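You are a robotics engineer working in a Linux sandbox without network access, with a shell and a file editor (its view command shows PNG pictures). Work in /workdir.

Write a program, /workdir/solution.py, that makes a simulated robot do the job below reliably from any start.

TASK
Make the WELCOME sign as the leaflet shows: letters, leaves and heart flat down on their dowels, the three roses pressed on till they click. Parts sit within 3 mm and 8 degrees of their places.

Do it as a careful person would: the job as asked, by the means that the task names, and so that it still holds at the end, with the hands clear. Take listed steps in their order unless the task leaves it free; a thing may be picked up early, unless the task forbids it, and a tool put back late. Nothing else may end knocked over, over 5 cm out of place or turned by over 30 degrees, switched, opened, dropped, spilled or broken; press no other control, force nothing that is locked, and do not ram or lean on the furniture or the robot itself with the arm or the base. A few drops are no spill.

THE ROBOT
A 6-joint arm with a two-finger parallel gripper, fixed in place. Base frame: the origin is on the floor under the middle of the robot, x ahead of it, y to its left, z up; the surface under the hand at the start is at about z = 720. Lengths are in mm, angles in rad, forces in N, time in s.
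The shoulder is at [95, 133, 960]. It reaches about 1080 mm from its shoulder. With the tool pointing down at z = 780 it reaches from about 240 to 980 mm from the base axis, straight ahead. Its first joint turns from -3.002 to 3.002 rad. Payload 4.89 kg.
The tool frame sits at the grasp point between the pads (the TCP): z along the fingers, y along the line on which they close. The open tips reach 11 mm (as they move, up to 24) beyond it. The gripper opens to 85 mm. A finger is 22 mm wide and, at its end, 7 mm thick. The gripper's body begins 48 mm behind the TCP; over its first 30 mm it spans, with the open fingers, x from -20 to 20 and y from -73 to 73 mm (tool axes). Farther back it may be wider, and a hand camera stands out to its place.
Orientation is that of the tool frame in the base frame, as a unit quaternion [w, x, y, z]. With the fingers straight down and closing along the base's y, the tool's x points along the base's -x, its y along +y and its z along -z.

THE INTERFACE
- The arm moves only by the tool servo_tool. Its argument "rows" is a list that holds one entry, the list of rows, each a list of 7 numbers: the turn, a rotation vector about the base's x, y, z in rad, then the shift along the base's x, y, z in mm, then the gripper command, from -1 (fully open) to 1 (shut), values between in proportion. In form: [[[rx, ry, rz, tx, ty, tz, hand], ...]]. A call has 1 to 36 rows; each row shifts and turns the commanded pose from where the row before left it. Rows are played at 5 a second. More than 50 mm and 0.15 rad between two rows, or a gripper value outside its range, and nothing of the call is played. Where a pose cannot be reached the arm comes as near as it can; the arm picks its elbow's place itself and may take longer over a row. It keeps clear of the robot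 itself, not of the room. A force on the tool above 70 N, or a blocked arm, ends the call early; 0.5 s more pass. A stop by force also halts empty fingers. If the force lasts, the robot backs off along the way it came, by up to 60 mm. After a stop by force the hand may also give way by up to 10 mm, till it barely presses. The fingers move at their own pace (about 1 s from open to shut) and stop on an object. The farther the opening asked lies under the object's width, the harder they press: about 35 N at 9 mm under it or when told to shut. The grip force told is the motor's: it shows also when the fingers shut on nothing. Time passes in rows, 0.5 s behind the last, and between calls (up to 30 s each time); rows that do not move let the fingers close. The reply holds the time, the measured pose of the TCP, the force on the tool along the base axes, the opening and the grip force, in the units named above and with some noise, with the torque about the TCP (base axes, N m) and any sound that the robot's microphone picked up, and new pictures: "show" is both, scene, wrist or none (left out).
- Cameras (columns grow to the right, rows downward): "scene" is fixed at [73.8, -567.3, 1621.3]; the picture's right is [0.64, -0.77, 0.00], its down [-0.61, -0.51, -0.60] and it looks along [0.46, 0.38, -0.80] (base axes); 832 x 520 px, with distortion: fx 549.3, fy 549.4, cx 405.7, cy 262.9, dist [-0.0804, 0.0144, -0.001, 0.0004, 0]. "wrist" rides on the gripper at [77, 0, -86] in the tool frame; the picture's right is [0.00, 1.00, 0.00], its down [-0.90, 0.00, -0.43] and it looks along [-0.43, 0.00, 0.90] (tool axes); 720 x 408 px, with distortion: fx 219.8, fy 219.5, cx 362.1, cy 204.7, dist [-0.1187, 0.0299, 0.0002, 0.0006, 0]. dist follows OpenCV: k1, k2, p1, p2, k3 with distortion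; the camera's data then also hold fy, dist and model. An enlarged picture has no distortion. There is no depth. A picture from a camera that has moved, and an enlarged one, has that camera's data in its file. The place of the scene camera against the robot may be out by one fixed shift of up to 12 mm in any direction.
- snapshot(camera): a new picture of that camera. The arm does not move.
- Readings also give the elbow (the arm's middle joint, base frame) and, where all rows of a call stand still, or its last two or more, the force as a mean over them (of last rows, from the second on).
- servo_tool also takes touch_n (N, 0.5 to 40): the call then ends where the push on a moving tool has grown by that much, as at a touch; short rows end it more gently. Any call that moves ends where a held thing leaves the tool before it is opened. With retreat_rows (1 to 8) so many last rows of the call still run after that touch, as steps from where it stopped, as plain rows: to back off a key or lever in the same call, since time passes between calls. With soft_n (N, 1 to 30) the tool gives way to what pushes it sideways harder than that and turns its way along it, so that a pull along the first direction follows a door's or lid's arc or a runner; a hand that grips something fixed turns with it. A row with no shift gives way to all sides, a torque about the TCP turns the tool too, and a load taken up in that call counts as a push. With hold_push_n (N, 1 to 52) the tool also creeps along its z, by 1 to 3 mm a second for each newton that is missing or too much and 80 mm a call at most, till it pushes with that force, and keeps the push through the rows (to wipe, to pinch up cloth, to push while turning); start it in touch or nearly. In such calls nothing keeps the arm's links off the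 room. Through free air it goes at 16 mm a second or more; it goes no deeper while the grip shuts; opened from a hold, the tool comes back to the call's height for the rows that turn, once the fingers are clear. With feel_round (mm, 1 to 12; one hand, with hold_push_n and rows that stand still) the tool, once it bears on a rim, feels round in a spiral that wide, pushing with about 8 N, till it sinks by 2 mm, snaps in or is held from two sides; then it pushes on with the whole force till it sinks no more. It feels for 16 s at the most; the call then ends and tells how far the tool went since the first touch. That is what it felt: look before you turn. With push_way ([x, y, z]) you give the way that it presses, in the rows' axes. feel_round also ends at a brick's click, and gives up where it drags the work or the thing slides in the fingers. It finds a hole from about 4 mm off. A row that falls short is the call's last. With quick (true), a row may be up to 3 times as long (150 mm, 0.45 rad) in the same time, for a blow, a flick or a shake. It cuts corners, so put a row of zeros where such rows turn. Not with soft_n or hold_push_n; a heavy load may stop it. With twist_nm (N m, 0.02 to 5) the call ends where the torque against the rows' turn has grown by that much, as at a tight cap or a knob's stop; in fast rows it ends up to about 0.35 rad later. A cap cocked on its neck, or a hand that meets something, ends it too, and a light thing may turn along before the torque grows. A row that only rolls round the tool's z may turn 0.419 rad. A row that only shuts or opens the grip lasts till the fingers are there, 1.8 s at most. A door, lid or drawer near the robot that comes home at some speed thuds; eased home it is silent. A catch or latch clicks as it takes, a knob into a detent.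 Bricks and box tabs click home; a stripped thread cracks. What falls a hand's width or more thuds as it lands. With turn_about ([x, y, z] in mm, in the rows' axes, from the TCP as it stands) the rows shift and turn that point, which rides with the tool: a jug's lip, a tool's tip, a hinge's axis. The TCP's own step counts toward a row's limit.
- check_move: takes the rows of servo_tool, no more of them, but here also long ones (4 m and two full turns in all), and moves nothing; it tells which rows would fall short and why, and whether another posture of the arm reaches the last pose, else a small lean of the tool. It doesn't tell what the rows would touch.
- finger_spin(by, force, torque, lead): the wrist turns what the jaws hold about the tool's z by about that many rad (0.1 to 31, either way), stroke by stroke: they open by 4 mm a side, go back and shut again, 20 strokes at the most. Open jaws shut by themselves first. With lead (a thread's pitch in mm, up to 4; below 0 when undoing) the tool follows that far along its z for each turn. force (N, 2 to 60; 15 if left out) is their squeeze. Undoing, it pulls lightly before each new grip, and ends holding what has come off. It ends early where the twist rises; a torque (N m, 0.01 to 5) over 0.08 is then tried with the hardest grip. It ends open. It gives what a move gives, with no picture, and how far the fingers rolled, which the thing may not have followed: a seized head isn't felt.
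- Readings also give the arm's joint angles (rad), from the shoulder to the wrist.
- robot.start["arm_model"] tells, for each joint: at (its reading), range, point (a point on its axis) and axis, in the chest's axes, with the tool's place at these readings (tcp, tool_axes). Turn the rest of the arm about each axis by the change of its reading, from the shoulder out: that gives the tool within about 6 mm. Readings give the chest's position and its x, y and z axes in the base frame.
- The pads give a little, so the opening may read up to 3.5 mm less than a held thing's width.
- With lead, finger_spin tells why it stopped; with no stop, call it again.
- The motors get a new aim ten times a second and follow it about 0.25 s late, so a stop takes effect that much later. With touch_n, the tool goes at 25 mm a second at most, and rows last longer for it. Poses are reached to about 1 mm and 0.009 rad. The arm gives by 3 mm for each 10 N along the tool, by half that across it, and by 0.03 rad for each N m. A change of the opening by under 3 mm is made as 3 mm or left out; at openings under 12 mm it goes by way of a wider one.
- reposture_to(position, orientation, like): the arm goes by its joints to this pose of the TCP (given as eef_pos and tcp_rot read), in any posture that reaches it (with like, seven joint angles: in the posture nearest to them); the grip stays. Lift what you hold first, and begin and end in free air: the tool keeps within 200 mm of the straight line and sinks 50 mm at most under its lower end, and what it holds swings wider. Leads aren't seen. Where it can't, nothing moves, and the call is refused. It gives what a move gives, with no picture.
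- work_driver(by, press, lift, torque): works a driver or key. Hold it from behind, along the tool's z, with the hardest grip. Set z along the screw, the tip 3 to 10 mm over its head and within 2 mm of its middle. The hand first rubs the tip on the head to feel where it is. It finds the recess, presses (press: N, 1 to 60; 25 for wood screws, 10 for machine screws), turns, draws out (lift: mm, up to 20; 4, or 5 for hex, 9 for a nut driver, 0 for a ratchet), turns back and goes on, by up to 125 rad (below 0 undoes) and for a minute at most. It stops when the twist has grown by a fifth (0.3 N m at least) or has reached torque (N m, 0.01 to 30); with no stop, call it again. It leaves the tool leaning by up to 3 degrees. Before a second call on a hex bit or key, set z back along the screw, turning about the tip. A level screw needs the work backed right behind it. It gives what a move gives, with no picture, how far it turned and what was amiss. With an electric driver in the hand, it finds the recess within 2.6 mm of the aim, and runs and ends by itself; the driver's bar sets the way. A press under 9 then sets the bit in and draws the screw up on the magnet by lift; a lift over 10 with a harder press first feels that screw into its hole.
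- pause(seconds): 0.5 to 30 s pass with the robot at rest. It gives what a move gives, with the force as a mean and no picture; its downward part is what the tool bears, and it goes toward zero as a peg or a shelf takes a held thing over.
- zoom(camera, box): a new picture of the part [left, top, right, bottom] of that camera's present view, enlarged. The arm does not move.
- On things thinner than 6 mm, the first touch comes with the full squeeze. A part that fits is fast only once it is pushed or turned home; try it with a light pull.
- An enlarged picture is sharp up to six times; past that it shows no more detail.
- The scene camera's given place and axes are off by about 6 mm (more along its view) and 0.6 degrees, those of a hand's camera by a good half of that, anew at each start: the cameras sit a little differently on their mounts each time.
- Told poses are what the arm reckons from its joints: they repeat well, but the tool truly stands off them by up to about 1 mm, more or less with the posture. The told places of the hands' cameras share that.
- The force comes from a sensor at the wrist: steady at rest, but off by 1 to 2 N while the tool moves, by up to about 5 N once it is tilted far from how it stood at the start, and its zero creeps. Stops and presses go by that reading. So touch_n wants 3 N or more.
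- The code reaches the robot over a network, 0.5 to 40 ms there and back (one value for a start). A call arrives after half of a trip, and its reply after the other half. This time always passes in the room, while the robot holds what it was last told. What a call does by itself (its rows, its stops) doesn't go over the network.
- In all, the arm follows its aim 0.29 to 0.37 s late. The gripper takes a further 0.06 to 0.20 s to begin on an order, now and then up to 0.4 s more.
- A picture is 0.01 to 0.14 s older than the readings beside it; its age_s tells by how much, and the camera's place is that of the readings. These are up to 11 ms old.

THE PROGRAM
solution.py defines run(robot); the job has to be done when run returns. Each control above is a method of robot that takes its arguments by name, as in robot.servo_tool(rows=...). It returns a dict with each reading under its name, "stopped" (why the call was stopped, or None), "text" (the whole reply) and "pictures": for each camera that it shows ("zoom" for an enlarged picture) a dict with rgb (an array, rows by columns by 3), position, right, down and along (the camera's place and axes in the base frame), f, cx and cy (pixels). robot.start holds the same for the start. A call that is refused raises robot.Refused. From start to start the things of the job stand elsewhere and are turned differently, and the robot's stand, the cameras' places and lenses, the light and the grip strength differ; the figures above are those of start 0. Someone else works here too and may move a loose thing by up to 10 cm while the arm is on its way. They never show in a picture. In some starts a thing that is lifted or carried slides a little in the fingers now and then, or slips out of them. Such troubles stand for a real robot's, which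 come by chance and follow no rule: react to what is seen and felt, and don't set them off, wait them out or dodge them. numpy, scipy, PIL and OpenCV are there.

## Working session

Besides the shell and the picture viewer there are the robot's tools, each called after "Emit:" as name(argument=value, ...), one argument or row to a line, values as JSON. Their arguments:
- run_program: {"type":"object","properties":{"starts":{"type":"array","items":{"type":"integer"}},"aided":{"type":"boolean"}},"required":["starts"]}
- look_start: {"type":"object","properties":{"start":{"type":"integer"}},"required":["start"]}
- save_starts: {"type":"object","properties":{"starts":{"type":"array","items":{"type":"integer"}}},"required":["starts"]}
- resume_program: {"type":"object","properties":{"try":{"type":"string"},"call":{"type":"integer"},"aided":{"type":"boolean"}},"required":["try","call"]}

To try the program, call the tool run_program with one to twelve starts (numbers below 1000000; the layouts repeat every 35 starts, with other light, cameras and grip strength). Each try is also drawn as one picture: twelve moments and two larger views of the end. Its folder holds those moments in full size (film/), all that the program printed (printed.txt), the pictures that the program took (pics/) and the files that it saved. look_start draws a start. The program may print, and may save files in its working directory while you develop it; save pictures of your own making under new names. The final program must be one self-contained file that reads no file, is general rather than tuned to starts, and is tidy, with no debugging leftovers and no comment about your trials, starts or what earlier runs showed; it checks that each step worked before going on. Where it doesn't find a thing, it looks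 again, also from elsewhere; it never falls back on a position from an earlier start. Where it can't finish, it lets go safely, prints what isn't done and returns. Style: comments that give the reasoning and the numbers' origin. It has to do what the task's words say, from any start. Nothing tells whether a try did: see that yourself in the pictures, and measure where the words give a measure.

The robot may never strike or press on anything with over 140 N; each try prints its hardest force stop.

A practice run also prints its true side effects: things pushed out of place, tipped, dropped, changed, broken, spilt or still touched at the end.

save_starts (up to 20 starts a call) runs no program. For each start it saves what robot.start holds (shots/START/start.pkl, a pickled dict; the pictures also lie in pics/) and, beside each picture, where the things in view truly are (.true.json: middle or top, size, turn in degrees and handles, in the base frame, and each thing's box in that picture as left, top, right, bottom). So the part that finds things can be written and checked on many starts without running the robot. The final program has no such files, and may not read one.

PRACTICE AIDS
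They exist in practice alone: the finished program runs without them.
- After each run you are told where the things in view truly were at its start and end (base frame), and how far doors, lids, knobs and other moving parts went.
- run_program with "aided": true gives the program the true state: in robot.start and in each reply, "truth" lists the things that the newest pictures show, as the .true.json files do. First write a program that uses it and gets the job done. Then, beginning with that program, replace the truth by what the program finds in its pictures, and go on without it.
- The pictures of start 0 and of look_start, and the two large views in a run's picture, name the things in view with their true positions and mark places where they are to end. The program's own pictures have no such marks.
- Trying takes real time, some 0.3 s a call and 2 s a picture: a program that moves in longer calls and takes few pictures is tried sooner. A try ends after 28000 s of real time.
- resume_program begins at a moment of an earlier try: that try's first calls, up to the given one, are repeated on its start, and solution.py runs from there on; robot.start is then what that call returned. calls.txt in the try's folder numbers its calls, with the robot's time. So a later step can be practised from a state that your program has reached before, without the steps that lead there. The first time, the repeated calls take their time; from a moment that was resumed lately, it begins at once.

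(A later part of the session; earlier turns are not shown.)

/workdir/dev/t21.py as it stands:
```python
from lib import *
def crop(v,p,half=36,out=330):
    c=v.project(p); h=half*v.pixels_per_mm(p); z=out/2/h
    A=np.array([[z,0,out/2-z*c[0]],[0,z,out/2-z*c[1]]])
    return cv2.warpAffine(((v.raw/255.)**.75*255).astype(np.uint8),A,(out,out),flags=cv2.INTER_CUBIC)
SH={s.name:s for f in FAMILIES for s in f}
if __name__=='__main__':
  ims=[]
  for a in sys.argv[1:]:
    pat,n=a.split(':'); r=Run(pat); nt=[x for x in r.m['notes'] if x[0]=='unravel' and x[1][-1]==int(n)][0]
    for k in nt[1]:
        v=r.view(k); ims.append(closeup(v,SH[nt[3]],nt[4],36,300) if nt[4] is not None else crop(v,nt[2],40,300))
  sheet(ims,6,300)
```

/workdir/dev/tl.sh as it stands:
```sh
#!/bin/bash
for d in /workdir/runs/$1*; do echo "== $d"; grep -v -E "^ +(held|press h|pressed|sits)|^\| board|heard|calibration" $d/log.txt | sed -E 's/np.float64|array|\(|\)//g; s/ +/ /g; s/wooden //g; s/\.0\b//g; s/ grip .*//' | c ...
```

```bash
cd /workdir/runs; for s in 47 50; do /workdir/dev/tl.sh 014_start$s 120 | head -14; done; for s in 44 46 48 49; do /workdir/dev/tl.sh 014_start$s 118 | grep -v -E "lower|plan 0 hold|RESULT.*True|risk inf|recover at|survey|first h" | awk '/unravel/{c++; if (last) next} {last=/unravel/; print}' | sed 's/ clock.*//' | cut -c1-105; done
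```

```text
== /workdir/runs/014_start47
survey 17 ['er E', 1.15, 'er C', 1.17] mats 2 leaflet True
letter L n46 at [533. 184. 729.] tilt 0 plan 0 hold 2.5 lean 37 w 12 share 1.35/0.86 shift 1
TUMBLE letter L n 56 [761. -23. 781.] ['letter l', [728, -23, 736], 90] clock 104.9
 unravel n65 [738. -25. 728.] [] -> letter W 1.03 [728.5, -24.7, 726.5], 85
 unravel n75 [616. -43. 728.] [] -> letter L 0 0
 unravel n83 [809. 76. 728.] ['letter C', 1.29] -> letter C 1.29 [817.9, 83.8, 730.9], 11
 unravel n89 [754. 247. 728.] ['letter E', 1.33] -> letter E 1.33 [762.5, 248.3, 726.2], 1
 unravel n99 [ 888. -179. 728.] [] -> letter L 0 0
 unravel n107 [832. 90. 728.] ['letter C', 1.3] -> letter C 1.3 [818.5, 83.8, 731.4], 11
 unravel n115 [441. 35. 728.] [] -> letter O 0.79 [441. , 50.6, 723.8], 78
 unravel n121 [423. 75. 728.] [] -> letter L 0 0
 unravel n127 [402. 53. 728.] [] -> letter L 0 0
 unravel n133 [408. 10. 728.] [] -> letter L 0 0
== /workdir/runs/014_start50
survey 17 ['er L', 1.2, 'er C', 1.19, 'er E', 1.25] mats 2 leaflet True
letter L n46 at [502. 292. 725.] tilt 12 plan 0 hold 2.5 lean 24 w 12 share 1.34/0.71 shift 1.2
TUMBLE letter L n 56 [661. 144. 791.] ['letter l', [676, 143, 736], 90] clock 106
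 unravel n65 [615. 120. 728.] [] -> letter O 0.82 [632.3, 125.5, 731.2], 69
 unravel n71 [692. 139. 728.] [] -> letter O 1.17 [682.5, 142.3, 722.5], 74
 unravel n77 [548. 93. 728.] [] -> letter L 0 0
 unravel n83 [447. 154. 728.] [] -> letter L 0 0
 unravel n89 [450. 117. 728.] [] -> letter L 0 0
 unravel n101 [404. 180. 728.] [] -> letter L 0 0
 unravel n107 [389. 140. 728.] [] -> letter L 0 0
 unravel n113 [659. 140. 728.] [] -> letter M 1.26 [678.9, 144.1, 724.1], 87
 unravel n121 [802. 207. 728.] [] -> letter O 0.92 [806.4, 215.9, 709. ], 76
 unravel n127 [759. 97. 728.] [] -> letter L 0 0
== /workdir/runs/014_start44
 unravel n49 [643. 204. 735.] ['letter L', 1.31] -> letter L 1.31 [642.6, 204.4, 735.2], 0
 [call 57 stopped: stopped in row 16: the held thing left the tool; the commanded pose is now the measure
TROUBLE stopped in row 16: the held thing left the tool; the commanded pose is now the measured one
 unravel n70 [ 630. -242. 747.] ['letter L', 0.91] -> letter L 1.32 [ 629.3, -242. , 747.5], 177
letter L n73 at [ 628. -244. 754.] tilt 179 plan 48.8 hold 39.4 lean 42 w 33 share 1.32/0.81 shift 2.1
 set aside [688. 24. 780.] 12.3 left 86 lean 52
 unravel n90 [704. 39. 754.] ['letter L', 1.29] -> letter L 1.29 [704.4, 39.4, 754.9], 90
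letter L n93 at [699. 34. 754.] tilt 90 plan 11.1 hold 4 lean 45 w 12 share 1.29/0.93 shift 0.8
TUMBLE letter W n 125 [703. 190. 781.] ['letter w', [751, 198, 735], 16]
letter W n131 at [749. 197. 727.] tilt 16 plan 2.5 hold 0.5 lean 20 w 47 share 1.27/0.92 shift 0.1
TUMBLE leaf n 163 [ 669. -369. 789.] ['leaf', [656, -350, 753], 90]
 unravel n172 [ 652. -348. 748.] [] -> leaf 1.34 [ 655.4, -350.2, 753. ], 89
leaf n183 at [ 661. -346. 752.] tilt 90 plan 16.9 hold 8.8 lean 25 w 52 share 1.36/0.78 shift 1
Trying again: the fingers closed on something else
 unravel n198 [ 656. -350. 752.] [] -> leaf 1.42 [ 655.6, -340.9, 753.3], 91
leaf n201 at [ 650. -344. 752.] tilt 91 plan 16.2 hold 8.8 lean 27 w 52 share 1.42/0.97 shift 1.1
Trying again: the fingers closed on something else
 unravel n216 [ 655. -342. 752.] [] -> leaf 1.34 [ 650.4, -350.9, 752.9], 88
leaf n219 at [ 644. -354. 752.] tilt 91 plan 14.9 hold 7.5 lean 25 w 52 share 1.34/0.98 shift 1.2
 risk 48.60363930117353
 set aside [ 531. -458. 754.] 10.7 left 13 lean 52
 unravel n236 [ 522. -468. 734.] ['leaf', 1.43] -> leaf 1.43 [ 522.7, -468.1, 734.2], 0
TUMBLE heart n 271 [ 567. -355. 780.] ['heart', [588, -354, 755], 90]
 unravel n280 [ 588. -358. 748.] [] -> heart 1.14 [ 587.5, -353.9, 755.5], 91
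heart n291 at [ 588. -349. 755.] tilt 91 plan 15.1 hold 7.5 lean 36 w 40 share 1.40/0.97 shift 1.1
 risk 7.159999999999999
 set aside [ 534. -460. 754.] 8.4 left 3 lean 52
 unravel n308 [ 523. -466. 735.] ['heart', 1.46] -> heart 1.46 [ 522.6, -465.5, 734.5], 0
 [call 330 stopped: stopped in row 10: it sank and bears again, or is held from two sides; the commanded 
 felt h -1 [-0.2, -3.9, -9.8] [-0.86 0.21 7.21]
 not there any more: large rose 345 [ 648.58 -535.02 741.62]
TUMBLE small rose n 391 [672. -7. 781.] []
 unravel n400 [721. -35. 727.] [] -> small rose 1.26 [720.1, -33.8, 736.8], 78
small rose n411 at [714. -42. 735.] tilt 74 plan 5.7 hold 2.2 lean 39 w 38 share 1.29/0.87 shift 1.1
TUMBLE small rose n 448 [ 713. -389. 785.] []
 unravel n459 [ 722. -386. 736.] [] -> small rose 1.36 [ 722.3, -385.6, 737.1], 64
small rose n462 at [ 732. -388. 734.] tilt 68 plan 10.8 hold 9.6 lean 34 w 38 share 1.36/0.97 shift 0.5
Trying again: the fingers closed on something else
 unravel n477 [ 722. -385. 738.] [] -> small rose 1.36 [ 726.1, -384.9, 738.5], 84
small rose n480 at [ 737. -382. 739.] tilt 90 plan 24.5 hold 7.3 lean 33 w 38 share 1.36/0.99 shift 0.2
 risk 10.520000000000003
 set aside [ 724. -450. 755.] 9.8 left 13 lean 52
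 unravel n497 [ 722. -462. 740.] ['small rose', 1.45] -> small rose 1.45 [ 721.6, -461.7, 739.3], 2
== /workdir/runs/014_start46
TUMBLE letter L n 56 [776. 335. 785.] ['letter l', [761, 323, 742], 101]
 unravel n65 [774. 325. 737.] [] -> letter L 1.27 [761.7, 321.2, 743.1], 107
letter L n76 at [763. 316. 744.] tilt 102 plan 15 hold 7.3 lean 38 w 52 share 1.29/0.94 shift 0.2
 risk 48.56948025702934
 set aside [842. 331. 757.] 8.6 left 13 lean 52
 unravel n93 [855. 318. 736.] ['letter L', 1.35] -> letter L 1.35 [855. , 317.9, 736.2], 1
TUMBLE letter C n 128 [ 771. -250. 783.] []
TUMBLE leaf n 168 [ 788. -318. 787.] ['leaf', [754, -267, 735], 0, 'leaf', [799, -281, 735], 0]
leaf n174 at [ 799. -281. 729.] tilt 0 plan 1.5 hold 0 lean 0 w 25 share 1.33/0.96 shift 0.1 short [ 0.18
 unravel n188 [ 799. -281. 735.] ['leaf', 1.38] -> leaf 1.38 [ 799.1, -281.8, 734.7], 1
leaf n191 at [ 799. -281. 729.] tilt 1 plan 1.5 hold 0 lean 1 w 25 share 1.38/0.94 shift 0.3 short [ 0.41
 unravel n205 [ 800. -281. 735.] ['leaf', 1.36] -> leaf 1.36 [ 799.2, -281.1, 734.7], 1
leaf n208 at [ 799. -281. 729.] tilt 1 plan 2.3 hold 0.5 lean 9 w 25 share 1.36/0.97 shift 0.2
TUMBLE heart n 240 [ 732. -331. 782.] ['heart', [732, -342, 735], 0]
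heart n246 at [ 732. -342. 730.] tilt 0 plan 0.3 hold 0.3 lean 0 w 46 share 1.34/0.96 shift 0.2
TUMBLE large rose n 279 [767. 231. 779.] ['large rose', [720, 181, 735], 171]
 unravel n288 [722. 182. 739.] [] -> large rose 1.27 [719.8, 181.3, 735.1], 172
large rose n291 at [722. 177. 749.] tilt 167 plan 51.1 hold 42.4 lean 32 w 48 share 1.27/0.62 shift 3.6
 set aside [654. 222. 758.] 8.5 left 104 lean 52
 not there any more: large rose 302 [653.77 239.24 752.91]
 unravel n310 [662. 168. 728.] [] -> large rose 1.27 [658.5, 173.8, 744.2], 91
large rose n321 at [658. 185. 745.] tilt 90 plan 11.3 hold 3.6 lean 37 w 48 share 1.33/1.00 shift 1.2
 risk 7.159999999999999
 set aside [642. 239. 753.] 8.1 left 3 lean 52
 [call 326 stopped: stopped in row 21: the held thing left the tool; the commanded pose is now the measur
Trying again: stopped in row 21: the held thing left the tool; the commanded pose is now the measured one
TUMBLE small rose n 379 [803. 226. 780.] []
 unravel n388 [830. 221. 737.] [] -> small rose 1.33 [827.8, 222. , 749.1], 92
small rose n399 at [826. 212. 749.] tilt 90 plan 11.8 hold 3.6 lean 39 w 38 share 1.34/0.94 shift 1.8
 risk 7.160000000000001
 set aside [821. 299. 754.] 7.2 left 3 lean 52
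 unravel n417 [834. 299. 741.] ['small rose', 1.45] -> small rose 1.45 [834.5, 298.9, 740. ], 0
TUMBLE small rose n 461 [ 820. -382. 780.] []
== /workdir/runs/014_start48
TUMBLE letter L n 56 [ 851. -207. 788.] ['letter l', [834, -244, 736], 90]
 unravel n65 [ 835. -247. 729.] [] -> letter L 1.26 [ 834.3, -245.1, 736.6], 92
letter L n76 at [ 828. -247. 737.] tilt 90 plan 43.5 hold 18.9 lean 15 w 52 share 1.19/0.89 shift 0.3
 set aside [ 652. -320. 751.] 11.9 left 22 lean 52
TUMBLE letter E n 123 [ 839. -265. 788.] ['letter e', [855, -242, 743], 33]
letter E n129 at [ 853. -239. 737.] tilt 33 plan 9.3 hold 1.9 lean 24 w 35 share 1.38/0.94 shift 0.3
 set aside [ 668. -320. 757.] 6.9 left 0 lean 18
 unravel n146 [ 675. -321. 736.] ['letter E', 1.27] -> letter E 1.27 [ 675.6, -320.9, 736.3], 0
TUMBLE leaf n 181 [ 817. -362. 783.] ['leaf', [826, -343, 735], 0, 'leaf', [819, -405, 735], 0]
 unravel n190 [ 918. -376. 726.] ['leaf', 1.34] -> leaf 1.34 [ 918. , -376.4, 725.7], 1
leaf n193 at [ 918. -376. 720.] tilt 1 plan 3.7 hold 2.8 lean 18 w 25 share 1.34/0.93 shift 0.2
TUMBLE heart n 226 [ 850. -365. 789.] ['heart', [929, -334, 726], 180]
heart n233 at [ 929. -335. 721.] tilt 0 plan 1.1 hold 0.8 lean 9 w 46 share 1.45/0.96 shift 0.3
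TUMBLE large rose n 265 [717. 64. 783.] ['large rose', [713, 61, 764], 90]
 unravel n274 [714. 54. 750.] [] -> large rose 1.39 [713.4, 60. , 765. ], 92
large rose n285 at [717. 49. 766.] tilt 90 plan 11.2 hold 3.6 lean 37 w 48 share 1.30/0.96 shift 1.8
 risk 7.159999999999999
 set aside [774. 290. 754.] 11.3 left 3 lean 52
 unravel n302 [778. 279. 743.] ['large rose', 1.47] -> large rose 1.47 [778.5, 279.2, 742.4], 0
TUMBLE small rose n 347 [853. 87. 789.] []
 unravel n356 [958. 121. 729.] [] -> small rose 1.31 [952.1, 120.7, 739.8], 91
small rose n367 at [948. 112. 740.] tilt 90 plan 39.4 hold 6 lean 46 w 38 share 1.33/0.96 shift 0.9 short
Trying again: the fingers closed on something else
 not there any more: small rose 377 [952.48 122.78 740.06]
small rose n382 at [944. 90. 721.] tilt 0 plan 2.3 hold 0.5 lean 9 w 38 share 1.46/0.95 shift 0.2
TUMBLE small rose n 419 [729. 155. 784.] []
 unravel n428 [684. 139. 729.] [] -> small rose 1.36 [684.1, 140. , 738.3], 63
small rose n439 at [690. 148. 735.] tilt 68 plan 4.6 hold 3.2 lean 28 w 38 share 1.31/1.00 shift 0.3
== /workdir/runs/014_start49
 unravel n49 [504. 318. 733.] ['letter L', 1.33] -> letter L 1.33 [504. , 317.7, 732.5], 15
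TUMBLE letter L n 62 [ 754. -392. 788.] ['letter l', [743, -412, 736], 0]
TUMBLE letter W n 100 [ 677. -267. 785.] ['letter w', [661, -293, 741], 21]
letter W n106 at [ 661. -295. 734.] tilt 20 plan 1.6 hold 1.3 lean 22 w 47 share 1.43/0.91 shift 0.4
TUMBLE leaf n 140 [ 700. -353. 786.] ['leaf', [723, -379, 741], 90]
 unravel n149 [ 723. -381. 737.] [] -> leaf 1.15 [ 722.6, -378.9, 741.1], 91
leaf n160 at [ 718. -384. 741.] tilt 91 plan 16.2 hold 8.8 lean 25 w 52 share 1.36/0.96 shift 0.9
Trying again: the fingers closed on something else
 unravel n175 [ 722. -380. 741.] [] -> leaf 1.34 [ 723.7, -388.7, 741.4], 91
leaf n178 at [ 729. -384. 741.] tilt 92 plan 16.2 hold 8.8 lean 27 w 52 share 1.34/0.95 shift 1.1
Trying again: the fingers closed on something else
 unravel n193 [ 724. -388. 741.] [] -> leaf 1.41 [ 724.8, -380.8, 742.6], 91
leaf n196 at [ 720. -384. 741.] tilt 91 plan 16.2 hold 8.8 lean 27 w 52 share 1.41/0.97 shift 0.4
Trying again: the fingers closed on something else
 unravel n211 [ 725. -381. 741.] [] -> leaf 1.39 [ 712.5, -379.6, 741.9], 89
leaf n214 at [ 708. -385. 741.] tilt 91 plan 16.2 hold 8.8 lean 25 w 52 share 1.39/0.97 shift 0.8
Trying again: the fingers closed on something else
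 unravel n229 [ 712. -380. 741.] [] -> leaf 1.37 [ 712.3, -386.8, 741.8], 89
leaf n232 at [ 707. -392. 741.] tilt 91 plan 16.2 hold 8.8 lean 25 w 52 share 1.37/0.98 shift 1.1
Trying again: the fingers closed on something else
 unravel n247 [ 712. -388. 741.] [] -> leaf 1.22 [ 712.4, -396.9, 741.8], 88
leaf n250 at [ 707. -400. 741.] tilt 91 plan 16.2 hold 8.8 lean 24 w 52 share 1.22/0.98 shift 0.7 [call 2
grip -9.9 f 1 [0.3 1.12 2.22]
Trying again: the fingers closed on something else
 unravel n265 [ 709. -400. 741.] ['leaf', 1.23] -> leaf 1.32 [ 709.4, -401.9, 742.3], 86
leaf n268 at [ 715. -397. 741.] tilt 90 plan 16.2 hold 8.8 lean 23 w 52 share 1.32/0.76 shift 2
Trying again: the fingers closed on something else
 unravel n283 [ 709. -400. 741.] [] -> leaf 1.38 [ 710.9, -390.7, 741.6], 90
leaf n286 at [ 705. -393. 741.] tilt 91 plan 16.2 hold 8.8 lean 26 w 52 share 1.38/0.99 shift 1.1
Trying again: the fingers closed on something else
 unravel n301 [ 711. -392. 741.] [] -> leaf 1.28 [ 704.5, -401.5, 741.1], 91
leaf n304 at [ 711. -401. 741.] tilt 92 plan 16.2 hold 8.8 lean 27 w 52 share 1.28/0.92 shift 0.8
Trying again: the fingers closed on something else
 unravel n319 [ 705. -401. 741.] [] -> leaf 1.38 [ 711.3, -406.5, 742.4], 91
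leaf n322 at [ 705. -409. 741.] tilt 92 plan 16.2 hold 8.8 lean 27 w 52 share 1.38/0.94 shift 0.9
Trying again: the fingers closed on something else
RESULT leaf False
TUMBLE heart n 344 [780. 259. 786.] ['heart', [766, 228, 735], 180]
TUMBLE large rose n 382 [630. 126. 783.] ['large rose', [617, 137, 734], 174]
 unravel n391 [617. 136. 733.] [] -> large rose 1.26 [616.3, 137. , 734.8], 174
large rose n394 at [617. 137. 749.] tilt 176 plan 44.9 hold 36.1 lean 37 w 48 share 1.26/0.79 shift 1.4
 set aside [694. 194. 763.] 7.8 left 86 lean 52
 unravel n411 [683. 204. 752.] ['large rose', 1.27] -> large rose 1.27 [683.3, 204.4, 753.2], 91
large rose n414 at [694. 198. 753.] tilt 90 plan 10 hold 2.2 lean 55 w 48 share 1.27/0.88 shift 1.2
small rose n453 at [ 506. -287. 726.] tilt 22 plan 0.6 hold 0 lean 21 w 38 share 1.41/0.95 shift 0.1
 not there any more: small rose 480 [ 821.95 -401.57 731.3 ]
TUMBLE small rose n 495 [ 685. -209. 789.] []
 unravel n504 [ 709. -264. 738.] ['small rose', 0] -> small rose 1.19 [ 709.4, -264.1, 735.8], 145
small rose n507 at [ 709. -258. 746.] tilt 140 plan 37.6 hold 28.6 lean 26 w 38 share 1.19/0.85 shift 0.5
 set aside [ 684. -317. 759.] 7.3 left 68 lean 52
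 unravel n524 [ 669. -325. 748.] ['small rose', 1.36] -> small rose 1.36 [ 669.2, -324.8, 746.9], 66
small rose n527 at [ 679. -322. 743.] tilt 67 plan 4.2 hold 2.7 lean 38 w 38 share 1.36/0.94 shift 0.5
```

```bash
cd /workdir/dev && python3 t21.py 014_start47:65 014_start50:71 014_start50:113 014_start47:75 014_start47:115 014_start50:77
```

```text
(no output)
```

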